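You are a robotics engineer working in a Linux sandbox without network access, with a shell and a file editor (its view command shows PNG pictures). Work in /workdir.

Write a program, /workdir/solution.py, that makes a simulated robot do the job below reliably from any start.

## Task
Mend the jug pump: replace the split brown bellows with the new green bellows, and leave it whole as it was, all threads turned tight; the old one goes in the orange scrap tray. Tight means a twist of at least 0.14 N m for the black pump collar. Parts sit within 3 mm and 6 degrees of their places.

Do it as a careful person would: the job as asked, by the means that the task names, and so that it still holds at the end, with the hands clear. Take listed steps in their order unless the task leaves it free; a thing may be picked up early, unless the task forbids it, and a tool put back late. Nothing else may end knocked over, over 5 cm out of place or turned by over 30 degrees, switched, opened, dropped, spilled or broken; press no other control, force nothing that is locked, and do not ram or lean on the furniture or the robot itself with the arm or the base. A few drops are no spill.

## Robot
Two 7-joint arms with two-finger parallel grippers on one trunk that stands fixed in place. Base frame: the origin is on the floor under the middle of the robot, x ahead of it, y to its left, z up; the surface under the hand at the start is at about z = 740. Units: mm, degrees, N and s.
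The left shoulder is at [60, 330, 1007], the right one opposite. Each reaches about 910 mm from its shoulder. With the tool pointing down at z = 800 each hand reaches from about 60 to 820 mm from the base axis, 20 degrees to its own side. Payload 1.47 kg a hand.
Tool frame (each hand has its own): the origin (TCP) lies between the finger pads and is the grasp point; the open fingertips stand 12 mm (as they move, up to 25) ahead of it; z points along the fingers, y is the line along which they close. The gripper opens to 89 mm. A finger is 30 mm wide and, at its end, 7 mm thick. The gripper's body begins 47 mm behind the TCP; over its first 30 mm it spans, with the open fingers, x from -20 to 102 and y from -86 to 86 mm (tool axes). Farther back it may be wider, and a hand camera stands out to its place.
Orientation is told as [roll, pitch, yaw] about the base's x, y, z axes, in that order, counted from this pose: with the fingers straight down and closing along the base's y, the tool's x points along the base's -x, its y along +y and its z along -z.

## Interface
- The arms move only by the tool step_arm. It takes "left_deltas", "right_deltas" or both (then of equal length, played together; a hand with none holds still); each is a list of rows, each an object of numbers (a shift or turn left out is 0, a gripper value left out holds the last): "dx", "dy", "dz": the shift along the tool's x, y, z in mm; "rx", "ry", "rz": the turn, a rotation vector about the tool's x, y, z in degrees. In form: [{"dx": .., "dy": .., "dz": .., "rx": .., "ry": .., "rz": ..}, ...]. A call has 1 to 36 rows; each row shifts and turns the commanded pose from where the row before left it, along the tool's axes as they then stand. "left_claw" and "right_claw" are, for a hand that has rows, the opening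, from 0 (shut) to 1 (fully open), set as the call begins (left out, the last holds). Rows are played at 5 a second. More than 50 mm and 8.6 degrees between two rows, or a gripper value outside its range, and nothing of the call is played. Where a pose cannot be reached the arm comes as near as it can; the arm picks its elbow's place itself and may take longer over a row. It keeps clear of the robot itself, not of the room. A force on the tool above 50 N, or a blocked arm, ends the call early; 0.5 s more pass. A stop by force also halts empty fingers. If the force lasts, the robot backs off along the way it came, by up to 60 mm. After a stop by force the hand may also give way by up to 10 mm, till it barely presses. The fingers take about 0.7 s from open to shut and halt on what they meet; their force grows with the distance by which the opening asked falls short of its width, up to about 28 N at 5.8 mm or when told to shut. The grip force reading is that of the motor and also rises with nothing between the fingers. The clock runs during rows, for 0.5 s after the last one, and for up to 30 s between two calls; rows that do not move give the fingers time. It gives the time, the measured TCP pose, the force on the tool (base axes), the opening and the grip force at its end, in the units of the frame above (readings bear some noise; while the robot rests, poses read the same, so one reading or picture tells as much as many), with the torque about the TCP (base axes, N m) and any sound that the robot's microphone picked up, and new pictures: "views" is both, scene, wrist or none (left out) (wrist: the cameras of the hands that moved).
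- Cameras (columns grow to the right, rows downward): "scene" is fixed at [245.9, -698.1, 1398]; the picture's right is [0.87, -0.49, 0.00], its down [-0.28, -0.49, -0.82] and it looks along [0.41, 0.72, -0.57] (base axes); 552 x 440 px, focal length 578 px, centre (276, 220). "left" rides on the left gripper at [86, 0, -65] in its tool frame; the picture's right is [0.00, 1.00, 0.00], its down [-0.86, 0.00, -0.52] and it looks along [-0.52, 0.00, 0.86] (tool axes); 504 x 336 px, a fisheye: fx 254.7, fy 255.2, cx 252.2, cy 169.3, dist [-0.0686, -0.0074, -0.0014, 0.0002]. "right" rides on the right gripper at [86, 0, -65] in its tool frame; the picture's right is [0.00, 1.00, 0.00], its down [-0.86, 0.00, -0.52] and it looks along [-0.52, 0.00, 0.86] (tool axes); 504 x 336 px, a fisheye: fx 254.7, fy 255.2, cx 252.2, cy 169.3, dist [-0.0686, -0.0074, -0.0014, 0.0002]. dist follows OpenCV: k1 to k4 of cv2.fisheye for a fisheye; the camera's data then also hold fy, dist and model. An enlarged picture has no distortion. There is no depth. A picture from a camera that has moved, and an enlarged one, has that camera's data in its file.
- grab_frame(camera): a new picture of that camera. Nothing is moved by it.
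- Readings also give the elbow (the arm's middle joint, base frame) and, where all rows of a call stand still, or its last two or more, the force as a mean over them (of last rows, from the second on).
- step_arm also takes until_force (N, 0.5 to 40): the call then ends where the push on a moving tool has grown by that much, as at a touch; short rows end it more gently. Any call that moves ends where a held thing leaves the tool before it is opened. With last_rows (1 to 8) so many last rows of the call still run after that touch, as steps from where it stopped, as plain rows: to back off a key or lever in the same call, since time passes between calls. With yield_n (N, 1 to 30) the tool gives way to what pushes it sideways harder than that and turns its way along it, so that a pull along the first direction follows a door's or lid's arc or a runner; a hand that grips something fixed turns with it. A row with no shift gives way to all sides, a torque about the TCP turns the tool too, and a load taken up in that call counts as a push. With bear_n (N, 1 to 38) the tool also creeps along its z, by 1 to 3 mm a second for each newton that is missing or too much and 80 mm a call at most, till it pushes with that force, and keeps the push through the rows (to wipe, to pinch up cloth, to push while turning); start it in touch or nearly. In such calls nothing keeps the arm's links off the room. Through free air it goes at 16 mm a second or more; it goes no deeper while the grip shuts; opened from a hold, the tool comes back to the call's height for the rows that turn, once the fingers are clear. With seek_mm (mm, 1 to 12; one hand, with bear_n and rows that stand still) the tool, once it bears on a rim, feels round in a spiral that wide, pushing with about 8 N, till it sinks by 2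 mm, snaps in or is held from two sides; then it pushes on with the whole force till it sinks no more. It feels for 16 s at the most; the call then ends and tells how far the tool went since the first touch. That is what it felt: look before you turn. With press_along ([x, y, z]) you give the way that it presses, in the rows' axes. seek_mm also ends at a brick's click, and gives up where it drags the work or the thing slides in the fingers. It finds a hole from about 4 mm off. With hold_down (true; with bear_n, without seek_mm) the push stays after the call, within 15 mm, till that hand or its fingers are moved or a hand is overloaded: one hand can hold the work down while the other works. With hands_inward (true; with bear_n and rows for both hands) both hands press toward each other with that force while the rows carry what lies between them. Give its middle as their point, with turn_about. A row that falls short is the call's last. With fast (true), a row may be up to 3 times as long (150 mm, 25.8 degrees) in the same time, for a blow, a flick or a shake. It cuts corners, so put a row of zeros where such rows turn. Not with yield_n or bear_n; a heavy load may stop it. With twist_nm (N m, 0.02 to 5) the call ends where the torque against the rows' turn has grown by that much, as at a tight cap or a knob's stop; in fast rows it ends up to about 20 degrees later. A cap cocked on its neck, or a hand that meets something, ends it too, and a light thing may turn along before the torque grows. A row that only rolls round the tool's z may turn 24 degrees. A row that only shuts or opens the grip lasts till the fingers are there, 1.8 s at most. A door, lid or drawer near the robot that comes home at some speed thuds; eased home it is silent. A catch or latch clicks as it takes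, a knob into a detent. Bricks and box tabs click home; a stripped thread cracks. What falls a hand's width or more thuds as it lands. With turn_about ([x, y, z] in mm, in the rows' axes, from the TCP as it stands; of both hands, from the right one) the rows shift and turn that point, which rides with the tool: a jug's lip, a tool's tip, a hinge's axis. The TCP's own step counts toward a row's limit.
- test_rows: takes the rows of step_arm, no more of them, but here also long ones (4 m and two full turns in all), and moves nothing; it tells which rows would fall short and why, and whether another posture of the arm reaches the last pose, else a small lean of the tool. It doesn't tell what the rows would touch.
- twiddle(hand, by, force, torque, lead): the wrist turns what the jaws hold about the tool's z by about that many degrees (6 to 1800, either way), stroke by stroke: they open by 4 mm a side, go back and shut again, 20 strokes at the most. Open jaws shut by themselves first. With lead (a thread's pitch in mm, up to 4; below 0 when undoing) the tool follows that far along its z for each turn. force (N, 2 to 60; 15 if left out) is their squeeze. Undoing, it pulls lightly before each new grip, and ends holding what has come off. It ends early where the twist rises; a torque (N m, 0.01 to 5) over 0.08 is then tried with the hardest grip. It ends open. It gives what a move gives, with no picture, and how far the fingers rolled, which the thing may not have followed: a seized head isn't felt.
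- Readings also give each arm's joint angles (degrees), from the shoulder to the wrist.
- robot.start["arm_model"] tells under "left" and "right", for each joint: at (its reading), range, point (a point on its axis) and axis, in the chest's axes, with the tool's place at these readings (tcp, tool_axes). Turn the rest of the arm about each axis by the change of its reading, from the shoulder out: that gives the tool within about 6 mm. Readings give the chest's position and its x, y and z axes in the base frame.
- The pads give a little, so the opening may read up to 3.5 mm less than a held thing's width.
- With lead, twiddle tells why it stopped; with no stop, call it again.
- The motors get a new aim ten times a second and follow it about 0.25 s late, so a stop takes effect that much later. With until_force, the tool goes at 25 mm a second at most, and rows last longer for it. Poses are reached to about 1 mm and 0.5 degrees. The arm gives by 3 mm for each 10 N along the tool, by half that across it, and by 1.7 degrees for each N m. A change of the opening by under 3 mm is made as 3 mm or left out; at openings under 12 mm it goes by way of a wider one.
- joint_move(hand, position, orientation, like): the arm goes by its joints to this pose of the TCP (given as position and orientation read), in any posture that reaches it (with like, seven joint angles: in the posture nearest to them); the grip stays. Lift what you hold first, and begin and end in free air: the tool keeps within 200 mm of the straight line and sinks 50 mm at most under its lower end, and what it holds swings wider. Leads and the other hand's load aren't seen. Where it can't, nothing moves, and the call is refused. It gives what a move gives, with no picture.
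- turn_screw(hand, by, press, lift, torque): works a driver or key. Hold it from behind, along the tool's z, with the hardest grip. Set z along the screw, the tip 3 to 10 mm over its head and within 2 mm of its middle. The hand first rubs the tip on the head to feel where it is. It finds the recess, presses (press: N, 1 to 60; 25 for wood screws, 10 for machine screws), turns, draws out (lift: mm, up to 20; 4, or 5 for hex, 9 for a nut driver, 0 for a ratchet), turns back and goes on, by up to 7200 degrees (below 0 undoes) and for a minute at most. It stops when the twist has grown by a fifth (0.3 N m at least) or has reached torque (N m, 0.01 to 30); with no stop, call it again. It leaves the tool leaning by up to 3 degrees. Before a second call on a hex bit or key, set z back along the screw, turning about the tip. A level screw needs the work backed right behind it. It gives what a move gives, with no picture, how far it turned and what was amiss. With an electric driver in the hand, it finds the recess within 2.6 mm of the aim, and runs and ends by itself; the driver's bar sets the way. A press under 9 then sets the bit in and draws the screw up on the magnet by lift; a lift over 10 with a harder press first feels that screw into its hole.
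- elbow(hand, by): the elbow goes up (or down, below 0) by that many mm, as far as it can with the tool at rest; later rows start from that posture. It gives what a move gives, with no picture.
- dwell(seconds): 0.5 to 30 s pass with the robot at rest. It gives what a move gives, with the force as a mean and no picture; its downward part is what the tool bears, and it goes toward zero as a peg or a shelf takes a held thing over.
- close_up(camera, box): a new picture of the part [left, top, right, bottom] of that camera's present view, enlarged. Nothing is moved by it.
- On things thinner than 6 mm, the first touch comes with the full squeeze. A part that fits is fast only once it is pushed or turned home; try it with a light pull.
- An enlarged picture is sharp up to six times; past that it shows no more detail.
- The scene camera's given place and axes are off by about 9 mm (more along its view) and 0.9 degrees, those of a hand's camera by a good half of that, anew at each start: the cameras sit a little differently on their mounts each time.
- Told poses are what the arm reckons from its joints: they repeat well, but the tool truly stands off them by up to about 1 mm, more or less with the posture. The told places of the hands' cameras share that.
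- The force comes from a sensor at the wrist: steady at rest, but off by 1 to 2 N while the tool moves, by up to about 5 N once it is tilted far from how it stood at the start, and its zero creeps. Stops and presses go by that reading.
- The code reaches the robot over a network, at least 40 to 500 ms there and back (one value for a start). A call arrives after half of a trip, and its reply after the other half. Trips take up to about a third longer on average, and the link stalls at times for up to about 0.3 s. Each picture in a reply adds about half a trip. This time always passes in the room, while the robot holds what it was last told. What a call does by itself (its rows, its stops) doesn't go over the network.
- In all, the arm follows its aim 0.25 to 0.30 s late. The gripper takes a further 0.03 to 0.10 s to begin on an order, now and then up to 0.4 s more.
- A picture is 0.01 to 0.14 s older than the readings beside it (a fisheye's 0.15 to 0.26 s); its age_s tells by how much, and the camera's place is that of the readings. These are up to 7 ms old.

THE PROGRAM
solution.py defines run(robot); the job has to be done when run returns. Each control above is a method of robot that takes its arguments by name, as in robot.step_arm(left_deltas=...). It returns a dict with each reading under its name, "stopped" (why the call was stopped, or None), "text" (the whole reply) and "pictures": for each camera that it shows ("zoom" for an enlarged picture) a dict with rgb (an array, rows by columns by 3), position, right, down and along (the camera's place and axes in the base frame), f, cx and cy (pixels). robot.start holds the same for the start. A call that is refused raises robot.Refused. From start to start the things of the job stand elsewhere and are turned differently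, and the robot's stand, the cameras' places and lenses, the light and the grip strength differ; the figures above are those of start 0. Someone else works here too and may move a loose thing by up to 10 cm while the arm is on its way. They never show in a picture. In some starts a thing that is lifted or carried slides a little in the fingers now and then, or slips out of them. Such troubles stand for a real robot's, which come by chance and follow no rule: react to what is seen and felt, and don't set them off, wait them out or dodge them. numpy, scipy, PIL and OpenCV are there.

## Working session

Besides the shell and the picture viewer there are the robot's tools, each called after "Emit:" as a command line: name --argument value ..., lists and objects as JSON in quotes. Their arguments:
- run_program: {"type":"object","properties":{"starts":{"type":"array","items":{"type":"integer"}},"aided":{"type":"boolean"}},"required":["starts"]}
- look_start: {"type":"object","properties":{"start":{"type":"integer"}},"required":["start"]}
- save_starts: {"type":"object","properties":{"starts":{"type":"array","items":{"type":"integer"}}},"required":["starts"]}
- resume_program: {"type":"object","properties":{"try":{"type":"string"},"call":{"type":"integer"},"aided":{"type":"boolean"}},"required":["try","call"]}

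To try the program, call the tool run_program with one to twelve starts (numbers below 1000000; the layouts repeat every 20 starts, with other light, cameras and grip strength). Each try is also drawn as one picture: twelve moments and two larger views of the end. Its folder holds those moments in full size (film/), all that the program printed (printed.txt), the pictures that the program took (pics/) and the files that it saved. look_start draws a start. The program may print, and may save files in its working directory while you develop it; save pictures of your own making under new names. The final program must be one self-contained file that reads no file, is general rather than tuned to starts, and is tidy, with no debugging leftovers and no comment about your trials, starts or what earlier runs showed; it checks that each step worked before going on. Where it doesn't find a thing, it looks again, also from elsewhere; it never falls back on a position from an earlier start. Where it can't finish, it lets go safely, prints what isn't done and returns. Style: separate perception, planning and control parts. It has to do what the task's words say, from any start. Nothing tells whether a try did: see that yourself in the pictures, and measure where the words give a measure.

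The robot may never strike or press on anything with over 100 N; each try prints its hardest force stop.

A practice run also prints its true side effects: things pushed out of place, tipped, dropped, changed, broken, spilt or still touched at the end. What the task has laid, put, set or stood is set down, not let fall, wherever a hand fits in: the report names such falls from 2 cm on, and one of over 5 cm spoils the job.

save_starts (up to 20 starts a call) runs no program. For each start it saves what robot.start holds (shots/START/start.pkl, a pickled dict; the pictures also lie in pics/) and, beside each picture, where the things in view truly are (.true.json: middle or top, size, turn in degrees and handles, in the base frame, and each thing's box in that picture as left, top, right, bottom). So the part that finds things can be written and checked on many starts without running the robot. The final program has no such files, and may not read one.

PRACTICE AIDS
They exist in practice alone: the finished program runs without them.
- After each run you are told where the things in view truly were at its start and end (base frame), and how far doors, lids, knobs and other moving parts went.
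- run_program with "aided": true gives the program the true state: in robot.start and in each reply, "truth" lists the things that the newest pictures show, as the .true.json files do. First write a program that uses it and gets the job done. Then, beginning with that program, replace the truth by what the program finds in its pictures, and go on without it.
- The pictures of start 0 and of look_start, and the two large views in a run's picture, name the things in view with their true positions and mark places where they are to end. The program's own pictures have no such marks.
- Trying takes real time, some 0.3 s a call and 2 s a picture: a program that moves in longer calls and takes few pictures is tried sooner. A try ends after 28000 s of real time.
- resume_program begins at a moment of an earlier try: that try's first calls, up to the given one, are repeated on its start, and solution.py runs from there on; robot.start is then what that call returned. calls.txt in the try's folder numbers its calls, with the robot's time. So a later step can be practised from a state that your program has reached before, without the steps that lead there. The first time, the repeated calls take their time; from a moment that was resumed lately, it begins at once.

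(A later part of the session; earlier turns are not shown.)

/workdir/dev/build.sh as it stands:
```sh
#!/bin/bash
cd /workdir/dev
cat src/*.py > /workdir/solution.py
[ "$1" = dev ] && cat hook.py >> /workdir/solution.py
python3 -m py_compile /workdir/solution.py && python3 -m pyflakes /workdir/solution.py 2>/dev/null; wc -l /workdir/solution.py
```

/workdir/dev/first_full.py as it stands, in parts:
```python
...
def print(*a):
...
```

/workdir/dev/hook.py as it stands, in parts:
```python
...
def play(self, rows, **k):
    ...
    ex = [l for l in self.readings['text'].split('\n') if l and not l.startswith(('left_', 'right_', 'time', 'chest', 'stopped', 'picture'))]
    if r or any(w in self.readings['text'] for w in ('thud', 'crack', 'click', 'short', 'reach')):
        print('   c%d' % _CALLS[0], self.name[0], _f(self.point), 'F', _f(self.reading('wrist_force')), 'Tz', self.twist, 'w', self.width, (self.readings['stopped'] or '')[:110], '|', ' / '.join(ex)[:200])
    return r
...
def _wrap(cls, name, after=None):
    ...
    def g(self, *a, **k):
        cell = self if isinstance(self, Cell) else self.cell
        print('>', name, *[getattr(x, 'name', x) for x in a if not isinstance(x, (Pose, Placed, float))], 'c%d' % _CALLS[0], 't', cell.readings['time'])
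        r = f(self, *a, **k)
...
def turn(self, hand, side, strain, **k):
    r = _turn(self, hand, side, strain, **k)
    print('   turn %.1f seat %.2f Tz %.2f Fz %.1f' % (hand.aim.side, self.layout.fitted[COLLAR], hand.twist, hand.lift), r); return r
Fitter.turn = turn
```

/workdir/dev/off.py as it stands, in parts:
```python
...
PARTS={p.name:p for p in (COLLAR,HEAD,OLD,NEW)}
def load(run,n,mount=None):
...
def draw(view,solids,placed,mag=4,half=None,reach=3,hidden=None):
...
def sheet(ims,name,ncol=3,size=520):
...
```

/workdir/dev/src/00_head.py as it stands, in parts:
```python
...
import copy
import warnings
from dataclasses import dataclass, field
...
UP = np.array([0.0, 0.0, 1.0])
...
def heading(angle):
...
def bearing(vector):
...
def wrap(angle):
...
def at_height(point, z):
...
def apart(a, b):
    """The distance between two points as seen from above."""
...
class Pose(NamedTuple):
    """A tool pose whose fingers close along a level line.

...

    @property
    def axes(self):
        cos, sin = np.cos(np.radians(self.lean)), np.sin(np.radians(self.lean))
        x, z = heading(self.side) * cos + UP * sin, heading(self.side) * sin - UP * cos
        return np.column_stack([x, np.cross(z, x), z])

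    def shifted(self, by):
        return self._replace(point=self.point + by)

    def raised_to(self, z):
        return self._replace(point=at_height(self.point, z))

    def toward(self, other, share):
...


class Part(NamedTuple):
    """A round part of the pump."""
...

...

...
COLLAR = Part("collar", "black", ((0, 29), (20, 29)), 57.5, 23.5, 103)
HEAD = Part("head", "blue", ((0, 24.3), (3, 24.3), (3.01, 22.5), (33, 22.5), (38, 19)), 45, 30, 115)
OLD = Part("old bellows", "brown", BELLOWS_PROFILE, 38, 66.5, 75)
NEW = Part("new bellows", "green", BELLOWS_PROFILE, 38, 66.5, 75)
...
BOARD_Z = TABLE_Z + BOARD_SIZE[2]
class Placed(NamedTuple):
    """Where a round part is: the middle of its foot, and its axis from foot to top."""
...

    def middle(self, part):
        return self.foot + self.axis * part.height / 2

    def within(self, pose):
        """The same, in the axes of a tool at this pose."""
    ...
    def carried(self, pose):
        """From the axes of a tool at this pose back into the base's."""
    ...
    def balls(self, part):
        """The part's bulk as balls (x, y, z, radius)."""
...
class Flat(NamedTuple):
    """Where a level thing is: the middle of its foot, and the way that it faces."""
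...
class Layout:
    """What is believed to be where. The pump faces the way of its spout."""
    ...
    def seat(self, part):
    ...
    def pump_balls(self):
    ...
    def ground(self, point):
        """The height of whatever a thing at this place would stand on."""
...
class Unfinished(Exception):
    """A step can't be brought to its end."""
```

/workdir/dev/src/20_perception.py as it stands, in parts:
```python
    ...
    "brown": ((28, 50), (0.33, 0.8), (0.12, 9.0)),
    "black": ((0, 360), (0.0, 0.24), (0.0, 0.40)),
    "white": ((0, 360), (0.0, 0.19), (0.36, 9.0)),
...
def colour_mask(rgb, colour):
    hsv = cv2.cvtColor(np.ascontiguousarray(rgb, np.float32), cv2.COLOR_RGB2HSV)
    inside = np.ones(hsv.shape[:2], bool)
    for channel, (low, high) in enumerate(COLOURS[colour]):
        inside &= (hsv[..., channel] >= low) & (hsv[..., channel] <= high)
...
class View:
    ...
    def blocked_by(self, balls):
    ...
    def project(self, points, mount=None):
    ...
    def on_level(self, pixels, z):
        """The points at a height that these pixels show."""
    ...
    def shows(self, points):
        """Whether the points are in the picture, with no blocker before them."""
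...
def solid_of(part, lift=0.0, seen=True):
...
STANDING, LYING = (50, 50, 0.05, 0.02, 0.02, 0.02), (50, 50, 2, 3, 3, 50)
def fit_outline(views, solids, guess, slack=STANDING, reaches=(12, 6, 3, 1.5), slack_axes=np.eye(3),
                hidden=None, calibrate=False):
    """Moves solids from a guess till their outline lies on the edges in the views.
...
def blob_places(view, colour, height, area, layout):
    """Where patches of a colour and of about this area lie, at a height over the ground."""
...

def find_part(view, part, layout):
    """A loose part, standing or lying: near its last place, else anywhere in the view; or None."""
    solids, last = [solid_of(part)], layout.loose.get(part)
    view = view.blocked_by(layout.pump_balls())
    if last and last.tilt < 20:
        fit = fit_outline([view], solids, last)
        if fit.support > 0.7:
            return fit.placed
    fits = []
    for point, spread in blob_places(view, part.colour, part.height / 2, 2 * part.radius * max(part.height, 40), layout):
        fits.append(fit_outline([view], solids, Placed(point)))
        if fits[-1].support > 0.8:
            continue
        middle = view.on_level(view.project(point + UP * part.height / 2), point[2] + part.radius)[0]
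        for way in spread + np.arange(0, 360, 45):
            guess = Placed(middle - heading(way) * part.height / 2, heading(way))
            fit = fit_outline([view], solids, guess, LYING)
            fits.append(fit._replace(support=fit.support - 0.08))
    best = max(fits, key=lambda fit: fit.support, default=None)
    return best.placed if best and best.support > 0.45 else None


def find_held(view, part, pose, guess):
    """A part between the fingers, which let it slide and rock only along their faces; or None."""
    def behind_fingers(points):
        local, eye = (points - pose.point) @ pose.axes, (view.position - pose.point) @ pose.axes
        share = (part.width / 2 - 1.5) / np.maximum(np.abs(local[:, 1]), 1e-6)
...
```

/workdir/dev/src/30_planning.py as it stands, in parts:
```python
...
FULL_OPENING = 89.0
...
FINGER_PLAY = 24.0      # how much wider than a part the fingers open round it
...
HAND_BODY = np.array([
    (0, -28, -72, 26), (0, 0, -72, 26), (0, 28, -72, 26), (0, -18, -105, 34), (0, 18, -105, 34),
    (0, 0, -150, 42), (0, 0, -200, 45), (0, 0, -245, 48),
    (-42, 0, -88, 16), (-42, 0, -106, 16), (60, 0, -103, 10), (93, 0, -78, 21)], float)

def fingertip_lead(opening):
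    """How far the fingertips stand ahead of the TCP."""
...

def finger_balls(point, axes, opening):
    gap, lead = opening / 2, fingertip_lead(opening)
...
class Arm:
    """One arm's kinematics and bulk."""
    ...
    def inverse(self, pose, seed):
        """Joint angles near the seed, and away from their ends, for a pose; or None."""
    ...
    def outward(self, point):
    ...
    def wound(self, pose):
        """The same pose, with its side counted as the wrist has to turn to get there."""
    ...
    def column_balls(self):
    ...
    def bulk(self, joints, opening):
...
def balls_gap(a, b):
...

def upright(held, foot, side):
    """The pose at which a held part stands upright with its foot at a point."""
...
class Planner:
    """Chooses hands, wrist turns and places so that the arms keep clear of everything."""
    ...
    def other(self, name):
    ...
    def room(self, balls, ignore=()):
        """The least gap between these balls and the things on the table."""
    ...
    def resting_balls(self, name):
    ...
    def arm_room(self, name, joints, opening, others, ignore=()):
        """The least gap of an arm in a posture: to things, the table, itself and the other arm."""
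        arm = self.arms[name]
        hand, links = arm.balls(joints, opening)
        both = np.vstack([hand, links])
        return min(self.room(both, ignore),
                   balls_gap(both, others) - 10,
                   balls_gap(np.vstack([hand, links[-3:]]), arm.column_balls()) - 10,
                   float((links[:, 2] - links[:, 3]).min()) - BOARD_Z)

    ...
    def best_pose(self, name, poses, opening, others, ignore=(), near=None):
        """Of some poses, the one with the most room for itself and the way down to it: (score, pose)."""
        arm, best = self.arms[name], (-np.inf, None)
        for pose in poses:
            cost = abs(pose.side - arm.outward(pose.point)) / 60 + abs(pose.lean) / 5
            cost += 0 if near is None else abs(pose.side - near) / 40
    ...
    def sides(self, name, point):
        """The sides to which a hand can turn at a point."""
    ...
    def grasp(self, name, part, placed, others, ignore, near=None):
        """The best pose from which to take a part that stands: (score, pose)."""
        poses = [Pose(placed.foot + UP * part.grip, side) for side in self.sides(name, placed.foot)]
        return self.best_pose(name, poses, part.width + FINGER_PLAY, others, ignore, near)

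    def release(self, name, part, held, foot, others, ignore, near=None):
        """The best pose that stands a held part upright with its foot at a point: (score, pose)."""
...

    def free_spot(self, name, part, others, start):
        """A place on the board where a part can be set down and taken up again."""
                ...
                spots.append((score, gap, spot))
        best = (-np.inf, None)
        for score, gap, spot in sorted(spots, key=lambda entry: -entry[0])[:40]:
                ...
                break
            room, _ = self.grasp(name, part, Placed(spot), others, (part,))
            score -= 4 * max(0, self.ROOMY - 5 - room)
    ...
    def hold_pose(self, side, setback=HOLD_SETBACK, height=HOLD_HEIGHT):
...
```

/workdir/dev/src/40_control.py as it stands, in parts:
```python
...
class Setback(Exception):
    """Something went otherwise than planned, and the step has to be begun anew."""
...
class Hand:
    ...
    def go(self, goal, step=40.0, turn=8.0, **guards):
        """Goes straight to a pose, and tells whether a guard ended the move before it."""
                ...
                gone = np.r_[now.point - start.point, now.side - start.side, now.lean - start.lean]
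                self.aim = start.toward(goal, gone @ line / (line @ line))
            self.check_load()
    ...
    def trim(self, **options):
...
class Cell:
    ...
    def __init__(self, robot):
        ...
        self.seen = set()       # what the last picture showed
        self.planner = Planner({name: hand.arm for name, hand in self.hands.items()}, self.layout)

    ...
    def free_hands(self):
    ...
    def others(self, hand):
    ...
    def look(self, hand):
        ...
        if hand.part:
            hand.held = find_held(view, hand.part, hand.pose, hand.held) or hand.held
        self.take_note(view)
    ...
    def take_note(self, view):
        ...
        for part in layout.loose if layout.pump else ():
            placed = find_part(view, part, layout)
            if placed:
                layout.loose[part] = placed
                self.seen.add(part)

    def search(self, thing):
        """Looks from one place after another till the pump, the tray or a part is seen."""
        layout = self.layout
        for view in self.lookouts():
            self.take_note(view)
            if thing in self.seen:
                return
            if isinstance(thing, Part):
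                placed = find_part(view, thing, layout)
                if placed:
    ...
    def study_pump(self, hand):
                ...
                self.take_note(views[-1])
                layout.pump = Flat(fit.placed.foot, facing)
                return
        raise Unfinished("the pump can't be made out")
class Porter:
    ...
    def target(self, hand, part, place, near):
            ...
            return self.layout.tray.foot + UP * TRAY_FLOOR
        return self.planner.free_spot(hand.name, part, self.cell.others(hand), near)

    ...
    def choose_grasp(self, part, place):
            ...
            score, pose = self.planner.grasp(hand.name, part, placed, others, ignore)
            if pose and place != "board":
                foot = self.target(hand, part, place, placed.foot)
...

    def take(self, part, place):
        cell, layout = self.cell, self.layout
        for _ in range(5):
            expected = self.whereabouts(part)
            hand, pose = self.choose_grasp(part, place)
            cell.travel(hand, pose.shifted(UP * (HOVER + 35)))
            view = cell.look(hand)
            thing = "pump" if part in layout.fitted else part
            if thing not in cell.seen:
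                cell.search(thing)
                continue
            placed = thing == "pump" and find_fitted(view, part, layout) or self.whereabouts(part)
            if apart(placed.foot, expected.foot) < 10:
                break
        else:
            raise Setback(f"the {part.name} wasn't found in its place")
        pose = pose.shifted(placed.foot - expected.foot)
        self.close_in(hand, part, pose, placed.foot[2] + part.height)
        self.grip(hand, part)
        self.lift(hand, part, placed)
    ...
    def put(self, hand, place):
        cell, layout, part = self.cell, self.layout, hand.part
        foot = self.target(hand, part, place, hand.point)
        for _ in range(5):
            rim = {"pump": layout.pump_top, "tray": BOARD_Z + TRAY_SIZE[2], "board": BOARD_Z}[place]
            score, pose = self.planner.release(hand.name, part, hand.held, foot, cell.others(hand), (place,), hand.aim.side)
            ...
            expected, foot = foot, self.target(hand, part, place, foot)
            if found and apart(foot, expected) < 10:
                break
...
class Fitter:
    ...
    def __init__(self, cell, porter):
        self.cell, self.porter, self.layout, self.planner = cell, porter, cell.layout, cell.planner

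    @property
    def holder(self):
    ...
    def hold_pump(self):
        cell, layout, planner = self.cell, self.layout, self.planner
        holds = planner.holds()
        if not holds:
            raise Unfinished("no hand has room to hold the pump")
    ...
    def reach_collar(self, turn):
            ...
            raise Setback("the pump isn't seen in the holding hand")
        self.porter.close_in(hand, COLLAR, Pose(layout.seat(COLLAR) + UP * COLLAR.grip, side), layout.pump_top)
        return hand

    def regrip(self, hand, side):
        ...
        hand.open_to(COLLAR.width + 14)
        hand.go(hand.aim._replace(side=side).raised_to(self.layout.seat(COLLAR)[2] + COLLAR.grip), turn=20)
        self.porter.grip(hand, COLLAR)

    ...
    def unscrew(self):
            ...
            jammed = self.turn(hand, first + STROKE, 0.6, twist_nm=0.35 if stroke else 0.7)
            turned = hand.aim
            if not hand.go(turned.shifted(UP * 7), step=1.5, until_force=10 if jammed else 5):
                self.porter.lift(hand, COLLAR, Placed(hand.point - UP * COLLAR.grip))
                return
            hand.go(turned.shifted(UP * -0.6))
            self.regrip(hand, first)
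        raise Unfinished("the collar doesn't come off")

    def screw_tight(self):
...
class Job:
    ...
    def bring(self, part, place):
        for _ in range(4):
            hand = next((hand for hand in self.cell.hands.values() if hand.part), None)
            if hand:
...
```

View /workdir/pics/a.png

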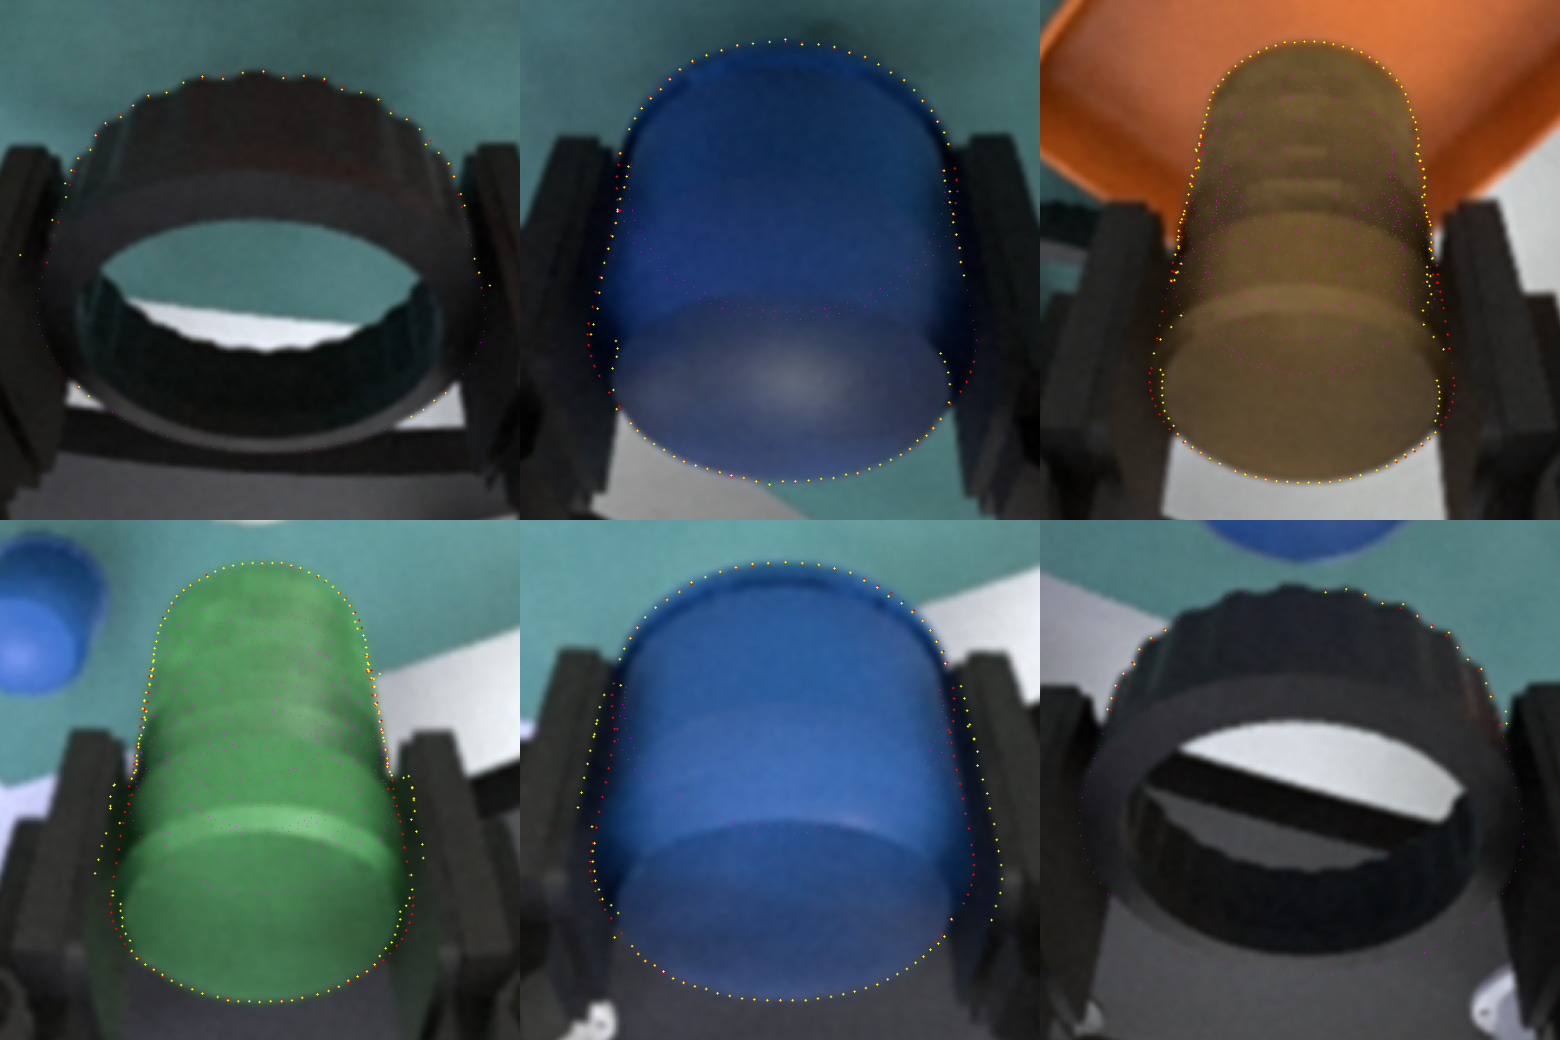

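```bash
cd /workdir/dev
python3 - <<'E'
p='src/00_head.py'; s=open(p).read()
s=s.replace('''    def middle(self, part):
        return self.foot + self.axis * part.height / 2
''','''    @property
    def stands(self):
        return self.tilt < 25

    def middle(self, part):
        return self.foot + self.axis * part.height / 2

    def top(self, part):
        half = abs(self.axis[2]) * part.height / 2 + np.hypot(*self.axis[:2]) * part.radius
        return self.middle(part)[2] + half
''')
open(p,'w').write(s)

p='src/20_perception.py'; s=open(p).read()
s=s.replace('''    inside = np.ones(hsv.shape[:2], bool)
''','''    hsv[..., 1] *= np.minimum(hsv[..., 2] / 0.2, 1.0)     # in the dark, saturation is mostly noise
    inside = np.ones(hsv.shape[:2], bool)
''')
a=s.index('def find_part('); b=s.index('def find_held(')
s=s[:a]+'''def find_part(view, part, layout):
    """A loose part, standing or lying: near its last place, else anywhere in the view; or None."""
    solids, last = [solid_of(part)], layout.loose.get(part)
    view = view.blocked_by(layout.pump_balls())
    if last and last.stands:
        fit = fit_outline([view], solids, Placed(at_height(last.foot, layout.ground(last.foot))))
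        if fit.support > 0.7:
            return fit.placed
    fits = []
    for point, spread in blob_places(view, part.colour, part.height / 2, 2 * part.radius * max(part.height, 40), layout):
        fits.append(fit_outline([view], solids, Placed(point)))
        middle = view.on_level(view.project(point + UP * part.height / 2), point[2] + part.radius)[0]
        if fits[-1].support > 0.8 or not in_full_view(view, middle, part.radius + 10):
            continue
        for way in spread + np.arange(0, 360, 45):
            fit = fit_outline([view], solids, Placed(middle - heading(way) * part.height / 2, heading(way)), LYING)
            fits.append(fit._replace(support=fit.support - 0.1))
    best = max(fits, key=lambda fit: fit.support, default=None)
    return best.placed if best and best.support > 0.45 else None


def in_full_view(view, middle, radius):
    return view.shows(middle + radius * np.array([heading(way) for way in range(0, 360, 30)])).mean() > 0.7


'''+s[b:]
a=s.index('def find_held(')
s=s[:a]+'''def find_held(view, part, pose, believed):
    """A part between the fingers, which let it slide and rock only along their faces.

    It is taken to sit as believed, unless its outline clearly says otherwise.
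    """
    def by_fingers(points):
        local, eye = (points - pose.point) @ pose.axes, (view.position - pose.point) @ pose.axes
        on_pad = eye + (local - eye) * (part.width / 2 / np.maximum(np.abs(local[:, 1:2]), 1e-6))
        return (on_pad[:, 0] > -24) & (on_pad[:, 2] < fingertip_lead(part.width) + 4)

    view = copy.copy(view)
    view.blockers = view.blockers[:0]
    kept, free = (fit_outline([view], [solid_of(part)], believed.carried(pose), slack, reaches, pose.axes, by_fingers)
                  for slack, reaches in (((0.1, 1, 0.1, 0.02, 0.1, 0.02), (3, 1.5)),
                                         ((6, 1, 6, 0.02, 6, 0.02), (12, 8, 5, 3, 1.5))))
    return free.placed.within(pose) if free.support > max(kept.support + 0.2, 0.3) else believed
'''
open(p,'w').write(s)

p='src/30_planning.py'; s=open(p).read()
a=s.index('def fingertip_lead'); b=s.index('def finger_balls')
lead=s[a:b]; s=s[:a]+s[b:]
h=open('src/00_head.py').read().replace('class Part(NamedTuple):',lead+'class Part(NamedTuple):'); open('src/00_head.py','w').write(h)
s=s.replace('''        hand, links = arm.balls(joints, opening)
        both = np.vstack([hand, links])
''','''        hand, links = arm.balls(joints, opening)
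        both, body = np.vstack([hand, links]), both_but_fingers
''').replace("both, body = np.vstack([hand, links]), both_but_fingers","both = np.vstack([hand, links])\n        body = both[len(hand) - len(HAND_BODY):]")
s=s.replace("float((links[:, 2] - links[:, 3]).min()) - BOARD_Z)","float((body[:, 2] - body[:, 3]).min()) - BOARD_Z)")
s=s.replace('''        """The best pose from which to take a part that stands: (score, pose)."""
        poses = [Pose(placed.foot + UP * part.grip, side) for side in self.sides(name, placed.foot)]
        return self.best_pose(name, poses, part.width + FINGER_PLAY, others, ignore, near)
''','''        """The best pose from which to take a part: (score, pose).

        One that lies is taken at a lean, so that leaning the other way stands it up.
        """
        point, opening = grip_point(part, placed), part.width + FINGER_PLAY
        if placed.stands:
            poses = [Pose(point, side, lean) for lean in (0, 20, -20) for side in self.sides(name, point)]
        else:
            poses = [self.arms[name].wound(Pose(point, bearing(placed.axis) + turn, lean))
                     for turn, lean in ((180, 45), (180, 60), (0, -30))]
        return self.best_pose(name, poses, opening, others, ignore, near)
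''')
s=s.replace("cost = abs(pose.side - arm.outward(pose.point)) / 60 + abs(pose.lean) / 5","cost = abs(pose.side - arm.outward(pose.point)) / 60 + 10 * (abs(pose.lean - poses[0].lean) > 1)")
s=s.replace("def free_spot(self, name, part, others, start):","def free_spot(self, name, part, held, others, start):")
s=s.replace("room, _ = self.grasp(name, part, Placed(spot), others, (part,))","room, _ = self.release(name, part, held, spot, others, (part,))")
s=s.replace('''def upright(held''','''def grip_point(part, placed):
    """Where the TCP takes a part, with the fingertips clear of the ground, also once it stands."""
    if placed.stands:
        return placed.foot + UP * part.grip
    along = placed.foot + placed.axis * max(32.0, 0.72 * part.height)
    return at_height(along, placed.middle(part)[2] + 31 - part.radius)


def upright(held''')
open(p,'w').write(s)

p='src/40_control.py'; s=open(p).read()
s=s.replace("hand.held = find_held(view, hand.part, hand.pose, hand.held) or hand.held","hand.held = find_held(view, hand.part, hand.pose, hand.held)")
s=s.replace("self.aim = start.toward(goal, gone @ line / (line @ line))","self.aim = now if \"twist_nm\" in guards else start.toward(goal, gone @ line / (line @ line))")
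s=s.replace("free_spot(hand.name, part, self.cell.others(hand), near)","free_spot(hand.name, part, hand.held, self.cell.others(hand), near)")
s=s.replace('''            if pose and place != "board":''','''            if pose and place != "board" and pose.lean == 0:''')
s=s.replace('''            if apart(placed.foot, expected.foot) < 10:
                break
        else:
            raise Setback(f"the {part.name} wasn't found in its place")
        pose = pose.shifted(placed.foot - expected.foot)
        self.close_in(hand, part, pose, placed.foot[2] + part.height)
''','''            if apart(placed.foot, expected.foot) < 12 and placed.axis @ expected.axis > 0.97:
                break
        else:
            raise Setback(f"the {part.name} wasn't found in its place")
        turned = 0.0 if placed.stands else wrap(bearing(placed.axis) - bearing(expected.axis))
        self.close_in(hand, part, Pose(grip_point(part, placed), pose.side + turned, pose.lean), placed.top(part))
''')
s=s.replace('''        cell, layout, part = self.cell, self.layout, hand.part
        foot = self.target(hand, part, place, hand.point)
        for _ in range(5):
''','''        """Sets the load down; where it sits askew in the fingers, only on the board."""
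        cell, layout, part = self.cell, self.layout, hand.part
        foot = hand.point
        for _ in range(5):
            if abs(upright(hand.held, foot, 0).lean) > 12:
                place = "board"
            foot = self.target(hand, part, place, foot)
''')
s=s.replace('''            if found and apart(foot, expected) < 10:''','''            if found and apart(foot, expected) < 10 and abs(upright(hand.held, foot, 0).lean - pose.lean) < 6:''')
s=s.replace('''        hand.go(hand.aim._replace(side=side).raised_to(self.layout.seat(COLLAR)[2] + COLLAR.grip), turn=20)
''','''        hand.go(self.collar_pose._replace(side=side).raised_to(self.layout.seat(COLLAR)[2] + COLLAR.grip), turn=20)
        hand.trim()
''')
s=s.replace('''        self.porter.close_in(hand, COLLAR, Pose(layout.seat(COLLAR) + UP * COLLAR.grip, side), layout.pump_top)
''','''        self.collar_pose = Pose(layout.seat(COLLAR) + UP * COLLAR.grip, side)
        self.porter.close_in(hand, COLLAR, self.collar_pose, layout.pump_top)
''')
s=s.replace('''            turned = hand.aim
            if not hand.go(turned.shifted(UP * 7), step=1.5, until_force=10 if jammed else 5):
                self.porter.lift(hand, COLLAR, Placed(hand.point - UP * COLLAR.grip))
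                return
            hand.go(turned.shifted(UP * -0.6))
            self.regrip(hand, first)
        raise Unfinished("the collar doesn't come off")
''','''            if self.comes_off(hand, 9 if jammed else 4):
                self.porter.lift(hand, COLLAR, Placed(hand.point - UP * COLLAR.grip))
                return
            self.regrip(hand, first)
        raise Unfinished("the collar doesn't come off")

    def comes_off(self, hand, pull):
        """Whether the collar follows the hand upward with less than this pull (N)."""
        start, slack = hand.aim, hand.lift
        for rise in np.arange(2, 11, 2):
            hand.go(start.shifted(UP * rise))
            if slack - hand.lift > pull:
                hand.go(start)
                return False
        return True
''')
s=s.replace('''        self.cell, self.porter, self.layout, self.planner = cell, porter, cell.layout, cell.planner
''','''        self.cell, self.porter, self.layout, self.planner = cell, porter, cell.layout, cell.planner
        self.collar_pose = None
''')
s=s.replace('''        holds = planner.holds()
''','''        if apart(layout.pump.foot, cell.studied) > 12:
            cell.study_pump(min(cell.hands.values(), key=lambda hand: apart(hand.arm.shoulder, layout.pump.foot)))
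        holds = planner.holds()
''')
s=s.replace('''                layout.pump = Flat(fit.placed.foot, facing)
''','''                layout.pump, self.studied = Flat(fit.placed.foot, facing), fit.placed.foot
''')
s=s.replace('''        self.planner = Planner(''','''        self.studied = None     # where the pump stood when its spout was last made out
        self.planner = Planner(''')
s=s.replace("for _ in range(4):\n            hand = next(","for _ in range(8):\n            hand = next(")
open(p,'w').write(s)
E
cat > t1.py <<'E'
exec(open('off.py').read())
import sys
for n in range(3,35):
    v,L,d=load('013',n); o=[n]; t=time.time()
    if d['part']:
        part=PARTS[d['part']]; pose=Pose(*d['pose']); h=find_held(v,part,pose,Placed(*d['held'])); o+=['held',part.name,h.foot,h.axis*57.3]
    for part in L.loose:
        p=find_part(v,part,L); o+=[part.name[:3],p and (p.foot-L.loose[part].foot,round(p.tilt))]
    print(*o,round(time.time()-t,1))
for n in range(1,13):
    v,L,d=load('012_start4',n); 
    if not L.pump: continue
    t=time.time(); p=find_part(v,NEW,L); print(n,p and (p.middle(NEW),p.axis),round(time.time()-t,1))
E
python3 t1.py
cat > tplan.py <<'E'
import pickle,json,time,sys
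exec(open('src/00_head.py').read()+open('src/30_planning.py').read())
np.set_printoptions(precision=0,suppress=True,linewidth=170)
def lay(s):
    T={}
    for c in ['scene','left','right']:
        for t in json.load(open(f'../shots/{s}/pics/000_{c}.true.json'))['things']:
            if 'centre' in t: T[t['name']]=t
    L=Layout(fitted={p:p.seat for p in (OLD,HEAD,COLLAR)}); b=T['teal drying board']; L.board=Flat(at_height(b['centre'],740),b['yaw']+90)
    t=T.get('orange scrap tray',dict(centre=[520,-150],yaw=-90)); L.tray=Flat(at_height(t['centre'],748),t['yaw'])
    L.pump=Flat(at_height(T['blue pump head']['centre'],748),T['white pump body']['yaw']+90)
    L.loose[NEW]=Placed(at_height(T['new green bellows']['centre'],748)); return L
def plan(s):
    st=pickle.load(open(f'../shots/{s}/start.pkl','rb')); L=lay(s)
    return Planner({n:Arm(st,n) for n in ('left','right')},L),L
if __name__=='__main__':
  for s in range(20):
    P,L=plan(s); t=time.time(); H=P.holds()
    if not H: print(s,'NONE'); continue
    h=H[0]; A=P.arms[h.holder]; q=h.high
    for z in (260,190,120,64): q=A.inverse(P.hold_pose(h.side,35,z),q) if q is not None else None
    if q is not None: q=A.inverse(P.hold_pose(h.side),q)
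    if q is None: print(s,'re-IK fails',h); continue
    oth=A.bulk(q,56); w=P.other(h.holder)
    held=Placed(np.array([0,0,23.5]),-UP); sp=P.free_spot(w,COLLAR,held,oth,L.pump.foot); room=P.release(w,COLLAR,held,sp,oth,())[0]
    print(s,len(H),h.holder,round(h.side),round(L.pump.facing),q,round(P.arm_room(h.holder,q,89,P.resting_balls(w),('pump',))),round(A.slack(q)),L.pump.foot[:2],sp[:2],round(room),
      [round(max(-99,P.grasp(n,NEW,L.loose[NEW],P.resting_balls(P.other(n)),(NEW,))[0])) for n in P.arms],round(time.time()-t,1))
E
python3 tplan.py
```

```text
3 new (array([ 8.8,  3. , -0. ]), 0) 0.1
4 new (array([ 3.4, -4.5, -0. ]), 0) 0.1
5 new (array([5.1, 2.3, 0. ]), 0) 0.1
6 new None 0.0
7 new (array([-0.2, -2.6,  0. ]), 0) 0.1
8 new (array([ 2.7, 13.5,  0. ]), 0) 0.1
9 new None 0.0
10 new (array([-16.3,  -7.8,   0. ]), 0) 0.1
11 new None 0.1
12 new (array([-0.6, -1.5,  0. ]), 0) 0.1
13 new (array([-0.3,  0.8,  0.1]), 0) 0.1
14 held collar [ 0.  -0.3 17.6] [ -0.3  -0.  -57.3] new None 0.1
15 new None col (array([ 0.6,  0.2, -0. ]), 0) 0.0
16 new None col (array([ 6. ,  9.1, 28.3]), 97) 0.6
17 held head [ 0.2  0.  30. ] [  0.2  -0.  -57.3] new (array([ 3.1, -1.2,  0.1]), 0) col None 0.2
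18 new (array([-0.9,  0.3,  0.1]), 0) col (array([-2.1, -6.7,  0. ]), 0) hea (array([-1.1, -1.7,  0. ]), 0) 0.2
19 new None col (array([ 4.7, 10.3, 28.3]), 99) hea (array([-0.2,  0.3, -0. ]), 0) 0.7
20 held old bellows [-0.5  0.  66.4] [  0.2   0.  -57.3] new None col (array([-2.6,  0.4,  0. ]), 0) hea None 0.2
21 new None col (array([-2.7,  0.5,  0. ]), 0) hea None old (array([ 0.1, -0.2,  0. ]), 0) 0.1
22 new (array([-1.5, -0.1,  0.1]), 0) col None hea (array([-0.8, -1.5, -0. ]), 0) old None 0.1
23 held new bellows [-0.1  0.  66.3] [  0.3   0.  -57.3] col (array([ 2.8, -2.5, -0. ]), 0) hea (array([-7.1, 10.2, 22.1]), 82) old (array([ 1.7, -0.8, -0. ]), 0) 1.5
24 col (array([ -2.6,  -1. , -29.3]), 0) hea (array([-1.5,  0.5, -1.9]), 81) old (array([-0. , -0.9, -0. ]), 0) 1.3
25 col None hea (array([ 10.7,  -9.9, -20.9]), 0) old None 0.0
26 col None hea (array([-0.2,  0.3,  0. ]), 0) old None 0.1
27 held head [ 1.  -0.6 27.1] [  1.8   0.  -57.3] col (array([ 4.9,  6.2, -1.8]), 91) old (array([ 0.3,  0.6, -0. ]), 0) 0.7
28 col (array([  0.6,   2.2, -29.2]), 0) old (array([-0.3, -0.4, -0. ]), 0) 0.6
29 col (array([  0.9,   4.8, -29.2]), 0) old None 0.2
30 held collar [-0.4  0.  23.8] [  0.3  -0.  -57.3] old (array([-1.3,  0.1,  0. ]), 0) 0.2
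31 old (array([-0.3, -0.2,  0. ]), 0) 0.1
32 old None 0.1
33 old (array([-21.5,  36.4, -19.9]), 0) 0.9
34 old (array([-1.1,  4.7, -0. ]), 0) 0.1
3 (array([517.7, 285.5, 763.3]), array([ 0., -1.,  0.])) 0.9
4 (array([514.8, 284. , 760.4]), array([ 0.1, -1. ,  0. ])) 0.8
5 (array([514.4, 279.3, 758.4]), array([ 0.1, -1. ,  0.1])) 0.8
6 None 0.0
7 (array([527.2, 279.7, 757.2]), array([ 0., -1.,  0.])) 0.8
8 (array([520.2, 286.9, 756.1]), array([ 0.1, -1. ,  0. ])) 0.9
9 None 0.0
10 (array([518.8, 272.9, 756.9]), array([ 0. ,  1. , -0.1])) 0.8
11 (array([517.7, 280.4, 761. ]), array([-0.1,  1. , -0. ])) 0.8
12 (array([517.8, 280.5, 761.5]), array([-0.1,  1. , -0. ])) 0.7
0 9 left 2 -7 [  19.   55.   39.  111. -140.   92.  144.] 12 31 [583. -64.] [ 455. -290.] 30 [30, 30] 0.6
1 6 right 7 -11 [  22.   54.   54.  140. -132.  117.  153.] 12 22 [366.  48.] [369. 189.] 29 [30, 30] 0.7
2 8 left 2 2 [  18.   54.   53.  137. -129.  118.  153.] 12 22 [409. -18.] [ 297. -184.] 25 [30, 30] 1.4
3 9 left -2 34 [  20.   54.   52.  136. -131.  115.  152.] 12 23 [404. -41.] [546. -44.] 28 [30, 30] 0.7
4 13 right -26 -35 [  39.   61.   40.   99. -108.  115.  147.] 12 28 [473.  68.] [533. 172.] 25 [30, 20] 0.9
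5 4 left -3 -21 [  23.   55.   56.  141. -127.  122.  156.] 12 19 [354. -28.] [ 299. -179.] 29 [23, 28] 1.1
6 6 right 7 25 [  21.   53.   53.  139. -134.  115.  153.] 12 22 [382.  50.] [389. 185.] 29 [30, 30] 0.7
7 4 right 1 28 [  22.   55.   56.  141. -125.  123.  157.] 12 18 [357.  21.] [509. 120.] 29 [30, 30] 0.7
8 11 left 4 31 [  28.   57.   50.  123. -126.  114.  150.] 12 25 [420. -78.] [ 353. -259.] 30 [30, 30] 1.4
9 5 left -4 14 [  42.   58.   49.  118. -122.  115.  149.] 12 26 [ 332. -150.] [477. -58.] 29 [30, 30] 0.9
10 14 right 2 2 [  15.   53.   43.  121. -143.   96.  145.] 12 30 [542.  59.] [402. 171.] 12 [28, -2] 2.0
11 7 right 22 40 [  16.   47.   46.  140. -153.   98.  150.] 12 22 [415.  88.] [328. 200.] 26 [28, 17] 1.1
12 re-IK fails Hold(holder='right', side=25.0, high=array([ -35.,   20.,  115.,  138., -121.,   72.,  128.]))
13 9 right 4 4 [  34.   57.   44.  115. -131.  105.  145.] 12 30 [430. 150.] [553.  39.] 30 [29, 29] 0.6
14 8 right 12 12 [  27.   53.   47.  128. -138.  104.  148.] 12 27 [408. 124.] [350. 262.] 29 [30, 20] 0.9
15 4 right 22 31 [  24.   50.   54.  150. -140.  116.  154.] 12 21 [307.  62.] [297. 197.] 28 [30, 20] 0.8
16 3 right 12 21 [  18.   52.   56.  150. -136.  120.  156.] 12 19 [341.  19.] [419. 187.] 30 [27, 30] 0.6
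17 7 right 0 -9 [  34.   57.   50.  122. -124.  116.  150.] 12 25 [378. 108.] [385. 242.] 29 [30, 30] 0.6
18 2 left 11 47 [  46.   60.   45.  107. -110.  118.  150.] 12 25 [ 361. -126.] [453.   9.] 29 [30, 30] 2.2
19 2 left 27 63 [ 61.  68.  28.  73. -98. 112. 140.] 12 35 [ 427. -163.] [466.  29.] 30 [19, 28] 1.2
```

```bash
cd /workdir/dev && cat > t1.py <<'E'
exec(open('off.py').read())
ims=[]
for n,part,foot in ((16,COLLAR,(306.5,-207,748)),(19,COLLAR,(306.5,-207,748)),(27,COLLAR,(306.5,-207,748)),(23,HEAD,(348,94,748)),(24,HEAD,(348,94,748)),(29,COLLAR,(306.5,-207,748))):
    v,L,d=load('013',n); v=v.blocked_by(L.pump_balls())
    f=fit_outline([v],[solid_of(part)],Placed(np.array(foot,float))); print(n,f.placed.foot,f.support)
    ims.append(draw(v,[solid_of(part)],f.placed))
sheet(ims,'a')
for n in (4,8,10,11,12):
    v,L,d=load('012_start4',n)
    print(n,[round(fit_outline([v],[solid_of(NEW)],Placed(np.array([518,280,759.])-heading(w)*32,heading(w)),LYING).support,2) for w in (93,-87)])
E
python3 t1.py
```

```text
16 [ 305.1 -208.7  748. ] 0.5681818181818182
19 [ 305.4 -208.6  748. ] 0.625
27 [ 307. -209.  748.] 0.5227272727272727
23 [347.   96.3 748. ] 0.696969696969697
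24 [346.3  95.7 748. ] 0.6086956521739131
29 [ 306.6 -206.4  748. ] 0.8636363636363636
4 [0.93, 0.93]
8 [1.0, 0.99]
10 [0.98, 0.98]
11 [0.96, 0.8]
12 [0.97, 0.78]
```

View /workdir/pics/a.png

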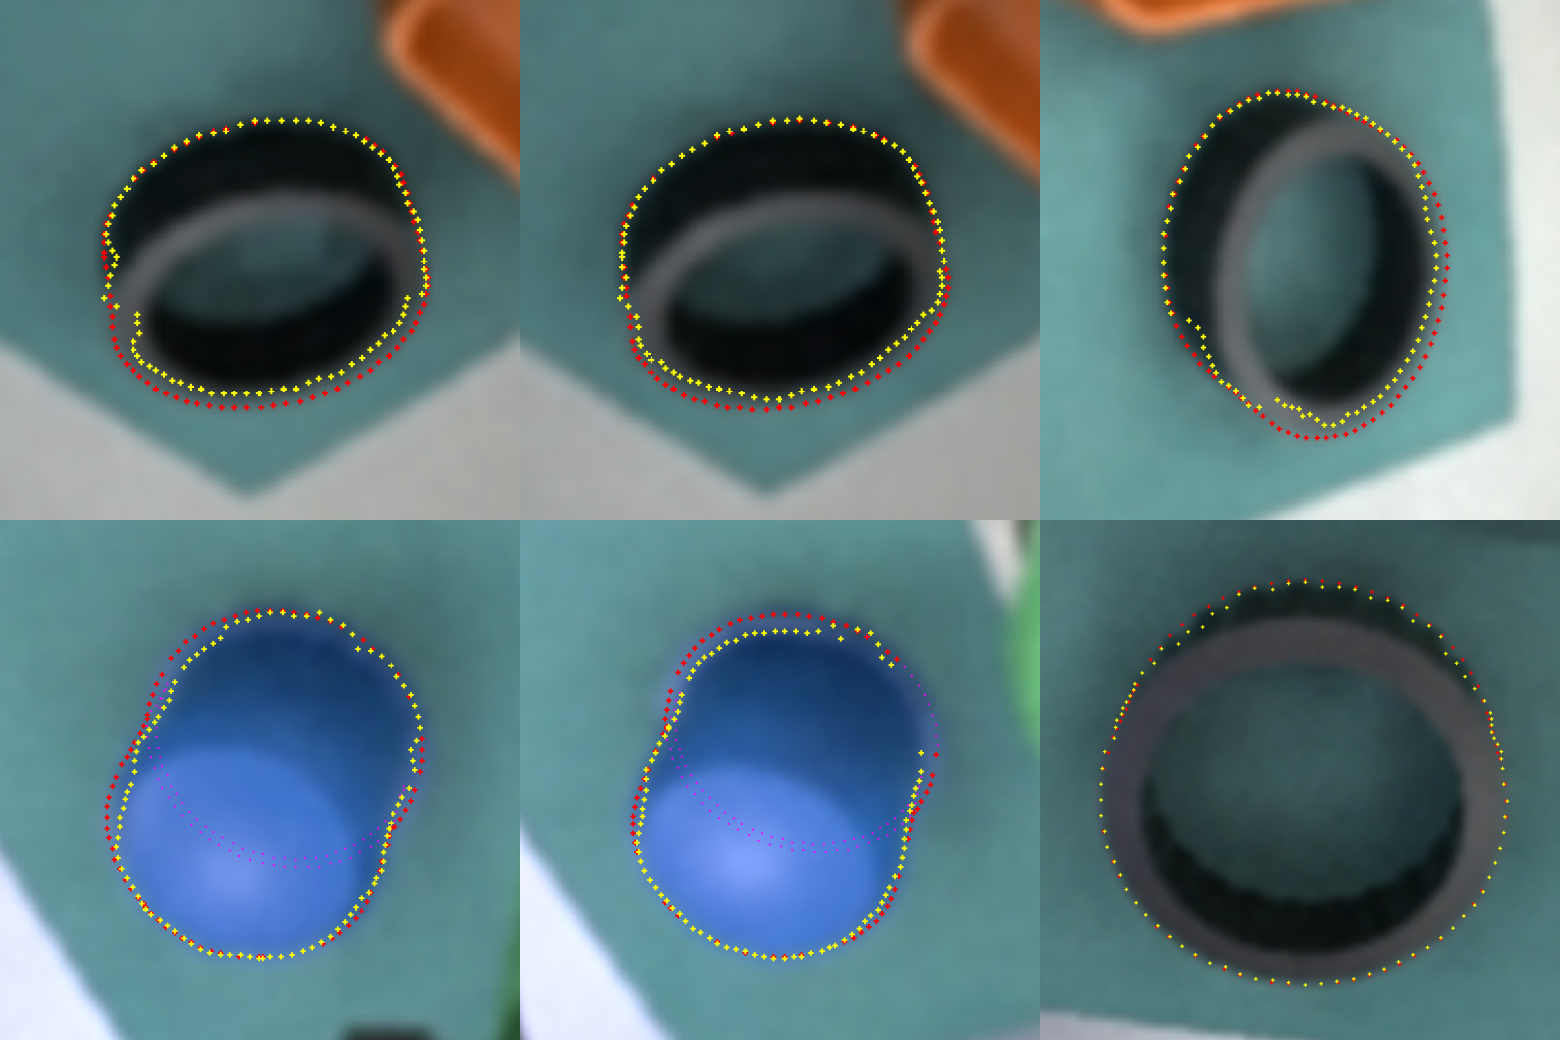

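```bash
cd /workdir/dev && python3 - <<'E'
p='src/20_perception.py'; s=open(p).read()
s=s.replace('"black": ((0, 360), (0.0, 0.24), (0.0, 0.40))','"black": ((0, 360), (0.0, 0.24), (0.0, 0.45))')
a=s.index('def find_part('); b=s.index('def find_held(')
s=s[:a]+'''def fit_loose(view, part, middle, axis, layout):
    """Fits a part that rests on the ground about at a point, standing or lying as the axis says."""
    stands = abs(axis[2]) > 0.5
    axis = UP * np.sign(axis[2]) if stands else heading(bearing(axis))
    middle = at_height(middle, layout.ground(middle) + (part.height / 2 if stands else part.radius))
    guess = Placed(middle - axis * part.height / 2, axis)
    return fit_outline([view], [solid_of(part)], guess, STANDING if stands else LYING)


def part_blobs(view, part, layout, height):
    return blob_places(view, part.colour, height, 2 * part.radius * max(part.height, 40), layout)


def best_of(fits, least):
    best = max(fits, key=lambda fit: fit.support, default=None)
    return best.placed if best and best.support > least else None


def follow_part(view, part, layout):
    """A loose part that stands or lies as before, in its place or elsewhere; or None."""
    view, last = view.blocked_by(layout.pump_balls()), layout.loose[part]
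    height = last.middle(part)[2] - layout.ground(last.middle(part))
    elsewhere = (fit_loose(view, part, point, last.axis, layout) for point, _ in part_blobs(view, part, layout, height))
    return best_of([fit_loose(view, part, last.middle(part), last.axis, layout)], 0.5) or best_of(elsewhere, 0.55)


def find_part(view, part, layout):
    """A loose part anywhere in a view, whichever way it stands or lies; or None."""
    view = view.blocked_by(layout.pump_balls())
    fits = [fit_loose(view, part, point, UP, layout) for point, _ in part_blobs(view, part, layout, part.height / 2)]
    if not best_of(fits, 0.8):
        for point, spread in part_blobs(view, part, layout, part.radius):
            lying = (fit_loose(view, part, point, heading(way), layout) for way in spread + np.arange(0, 360, 45))
            fits += [fit._replace(support=fit.support - 0.1) for fit in lying]
    return best_of(fits, 0.45)


'''+s[b:]
s=s.replace('''    best = max(fits, key=lambda fit: fit.support, default=None)
    return best.placed.foot if best and best.support > 0.4 else None
''','''    placed = best_of(fits, 0.4)
    return placed and placed.foot
''')
open(p,'w').write(s)

p='src/30_planning.py'; s=open(p).read()
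s=s.replace('''        return min(self.room(both, ignore),
                   balls_gap(both, others) - 10,
                   balls_gap(np.vstack([hand, links[-3:]]), arm.column_balls()) - 10,
                   float((body[:, 2] - body[:, 3]).min()) - BOARD_Z)''','''        if (body[:, 2] - body[:, 3]).min() < BOARD_Z + 6:
            return -np.inf
        return min(self.room(both, ignore),
                   balls_gap(both, others) - 10,
                   balls_gap(np.vstack([hand, links[-3:]]), arm.column_balls()) - 10)''')
s=s.replace('''    def release(self, name''','''    def across(self, name, part, placed, others):
        """The best pose from which to see a lying part from the side: (score, pose)."""
        point = placed.middle(part) + UP * 85
        poses = [self.arms[name].wound(Pose(point, bearing(placed.axis) + turn)).shifted(UP * lift)
                 for lift in (0, 50) for turn in (90, -90, 60, -60, 120, -120)]
        return self.best_pose(name, poses, FULL_OPENING, others)

    def release(self, name''')
s=s.replace("cost = abs(pose.side - arm.outward(pose.point)) / 60 + 10 * (abs(pose.lean - poses[0].lean) > 1)","cost = rank / 6 + 10 * (abs(pose.lean - poses[0].lean) > 1)")
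s=s.replace("        for pose in poses:\n            cost","        for rank, pose in enumerate(poses):\n            cost")
s=s.replace("arm, best = self.arms[name], (-np.inf, None)","best = (-np.inf, None)")
s=s.replace('"""Of some poses, the one with the most room for itself and the way down to it: (score, pose)."""','"""Of some poses, the earlier ones preferred, the one with the most room: (score, pose)."""')
open(p,'w').write(s)

p='src/40_control.py'; s=open(p).read()
s=s.replace('''            placed = find_part(view, part, layout)
            if placed:
                layout.loose[part] = placed
                self.seen.add(part)''','''            placed = follow_part(view, part, layout)
            if placed:
                layout.loose[part] = placed
                self.seen.add(part)''')
s=s.replace('''            expected = self.whereabouts(part)
            hand, pose = self.choose_grasp(part, place)
''','''            if not self.whereabouts(part).stands:
                self.examine(part)
            expected = self.whereabouts(part)
            hand, pose = self.choose_grasp(part, place)
''')
s=s.replace('''            if thing not in cell.seen:
                cell.search(thing)
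                continue
''','''            if thing not in cell.seen:
                cell.search(thing, view)
                continue
''')
s=s.replace('''    def take(self, part, place):''','''    def examine(self, part):
        """Looks at a lying part from near, where its outline tells which end is which."""
        cell, placed = self.cell, self.layout.loose[part]
        options = [(*self.planner.across(hand.name, part, placed, cell.others(hand)), hand) for hand in cell.free_hands()]
        score, pose, hand = max(options, key=lambda option: option[0] - apart(option[2].point, placed.foot) / 60)
        if score > 0:
            cell.travel(hand, pose)
            cell.search(part, cell.look(hand))

    def take(self, part, place):''')
s=s.replace('''    def search(self, thing):
        """Looks from one place after another till the pump, the tray or a part is seen."""
        layout = self.layout
        for view in self.lookouts():
            self.take_note(view)
            if thing in self.seen:
                return
            if isinstance(thing, Part):
''','''    def search(self, thing, *views):
        """Looks for the pump, the tray or a part: in these views, then from one place after another."""
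        layout = self.layout
        for view in itertools.chain(views, self.lookouts()):
            self.take_note(view)
            if not isinstance(thing, Part):
                if thing in self.seen:
                    return
            else:
''')
open(p,'w').write(s)
s=open('src/00_head.py').read().replace("import warnings","import itertools\nimport warnings"); open('src/00_head.py','w').write(s)
s=open('hook.py').read()
s=s.replace("if not isinstance(x, (Pose, Placed, float))]","if not isinstance(x, (Pose, Placed, float, View))]")
s=s.replace("""    if r or any(w in self.readings['text'] for w in ('thud', 'crack', 'click', 'short', 'reach')):""","""    ex = [l for l in ex if 'joints allow' not in l]
    if r or any(w in self.readings['text'] for w in ('thud', 'crack', 'click', 'short', 'reach', 'sound')):""")
s=s.replace("(self.readings['stopped'] or '')[:110]","(self.readings['stopped'] or '').replace('the force on the tool changed by as much as was asked','TOUCH').replace('the torque grew by the amount asked','TWIST').split('; the commanded')[0][:150]")
s=s.replace("print('   turn %.1f seat %.2f Tz %.2f Fz %.1f' % (hand.aim.side, self.layout.fitted[COLLAR], hand.twist, hand.lift), r)","print('   turn %.1f seat %.2f z %.1f Tz %.2f Fz %.1f' % (hand.aim.side, self.layout.fitted[COLLAR], hand.point[2] - 771.5, hand.twist, hand.lift), r, 'holder z', self.holder.point[2])")
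open('hook.py','w').write(s)
E
sed -i 's/p=find_part(v,part,L)/p=follow_part(v,part,L)/' t1.py; ./build.sh dev
```

```text
1625 /workdir/solution.py
```

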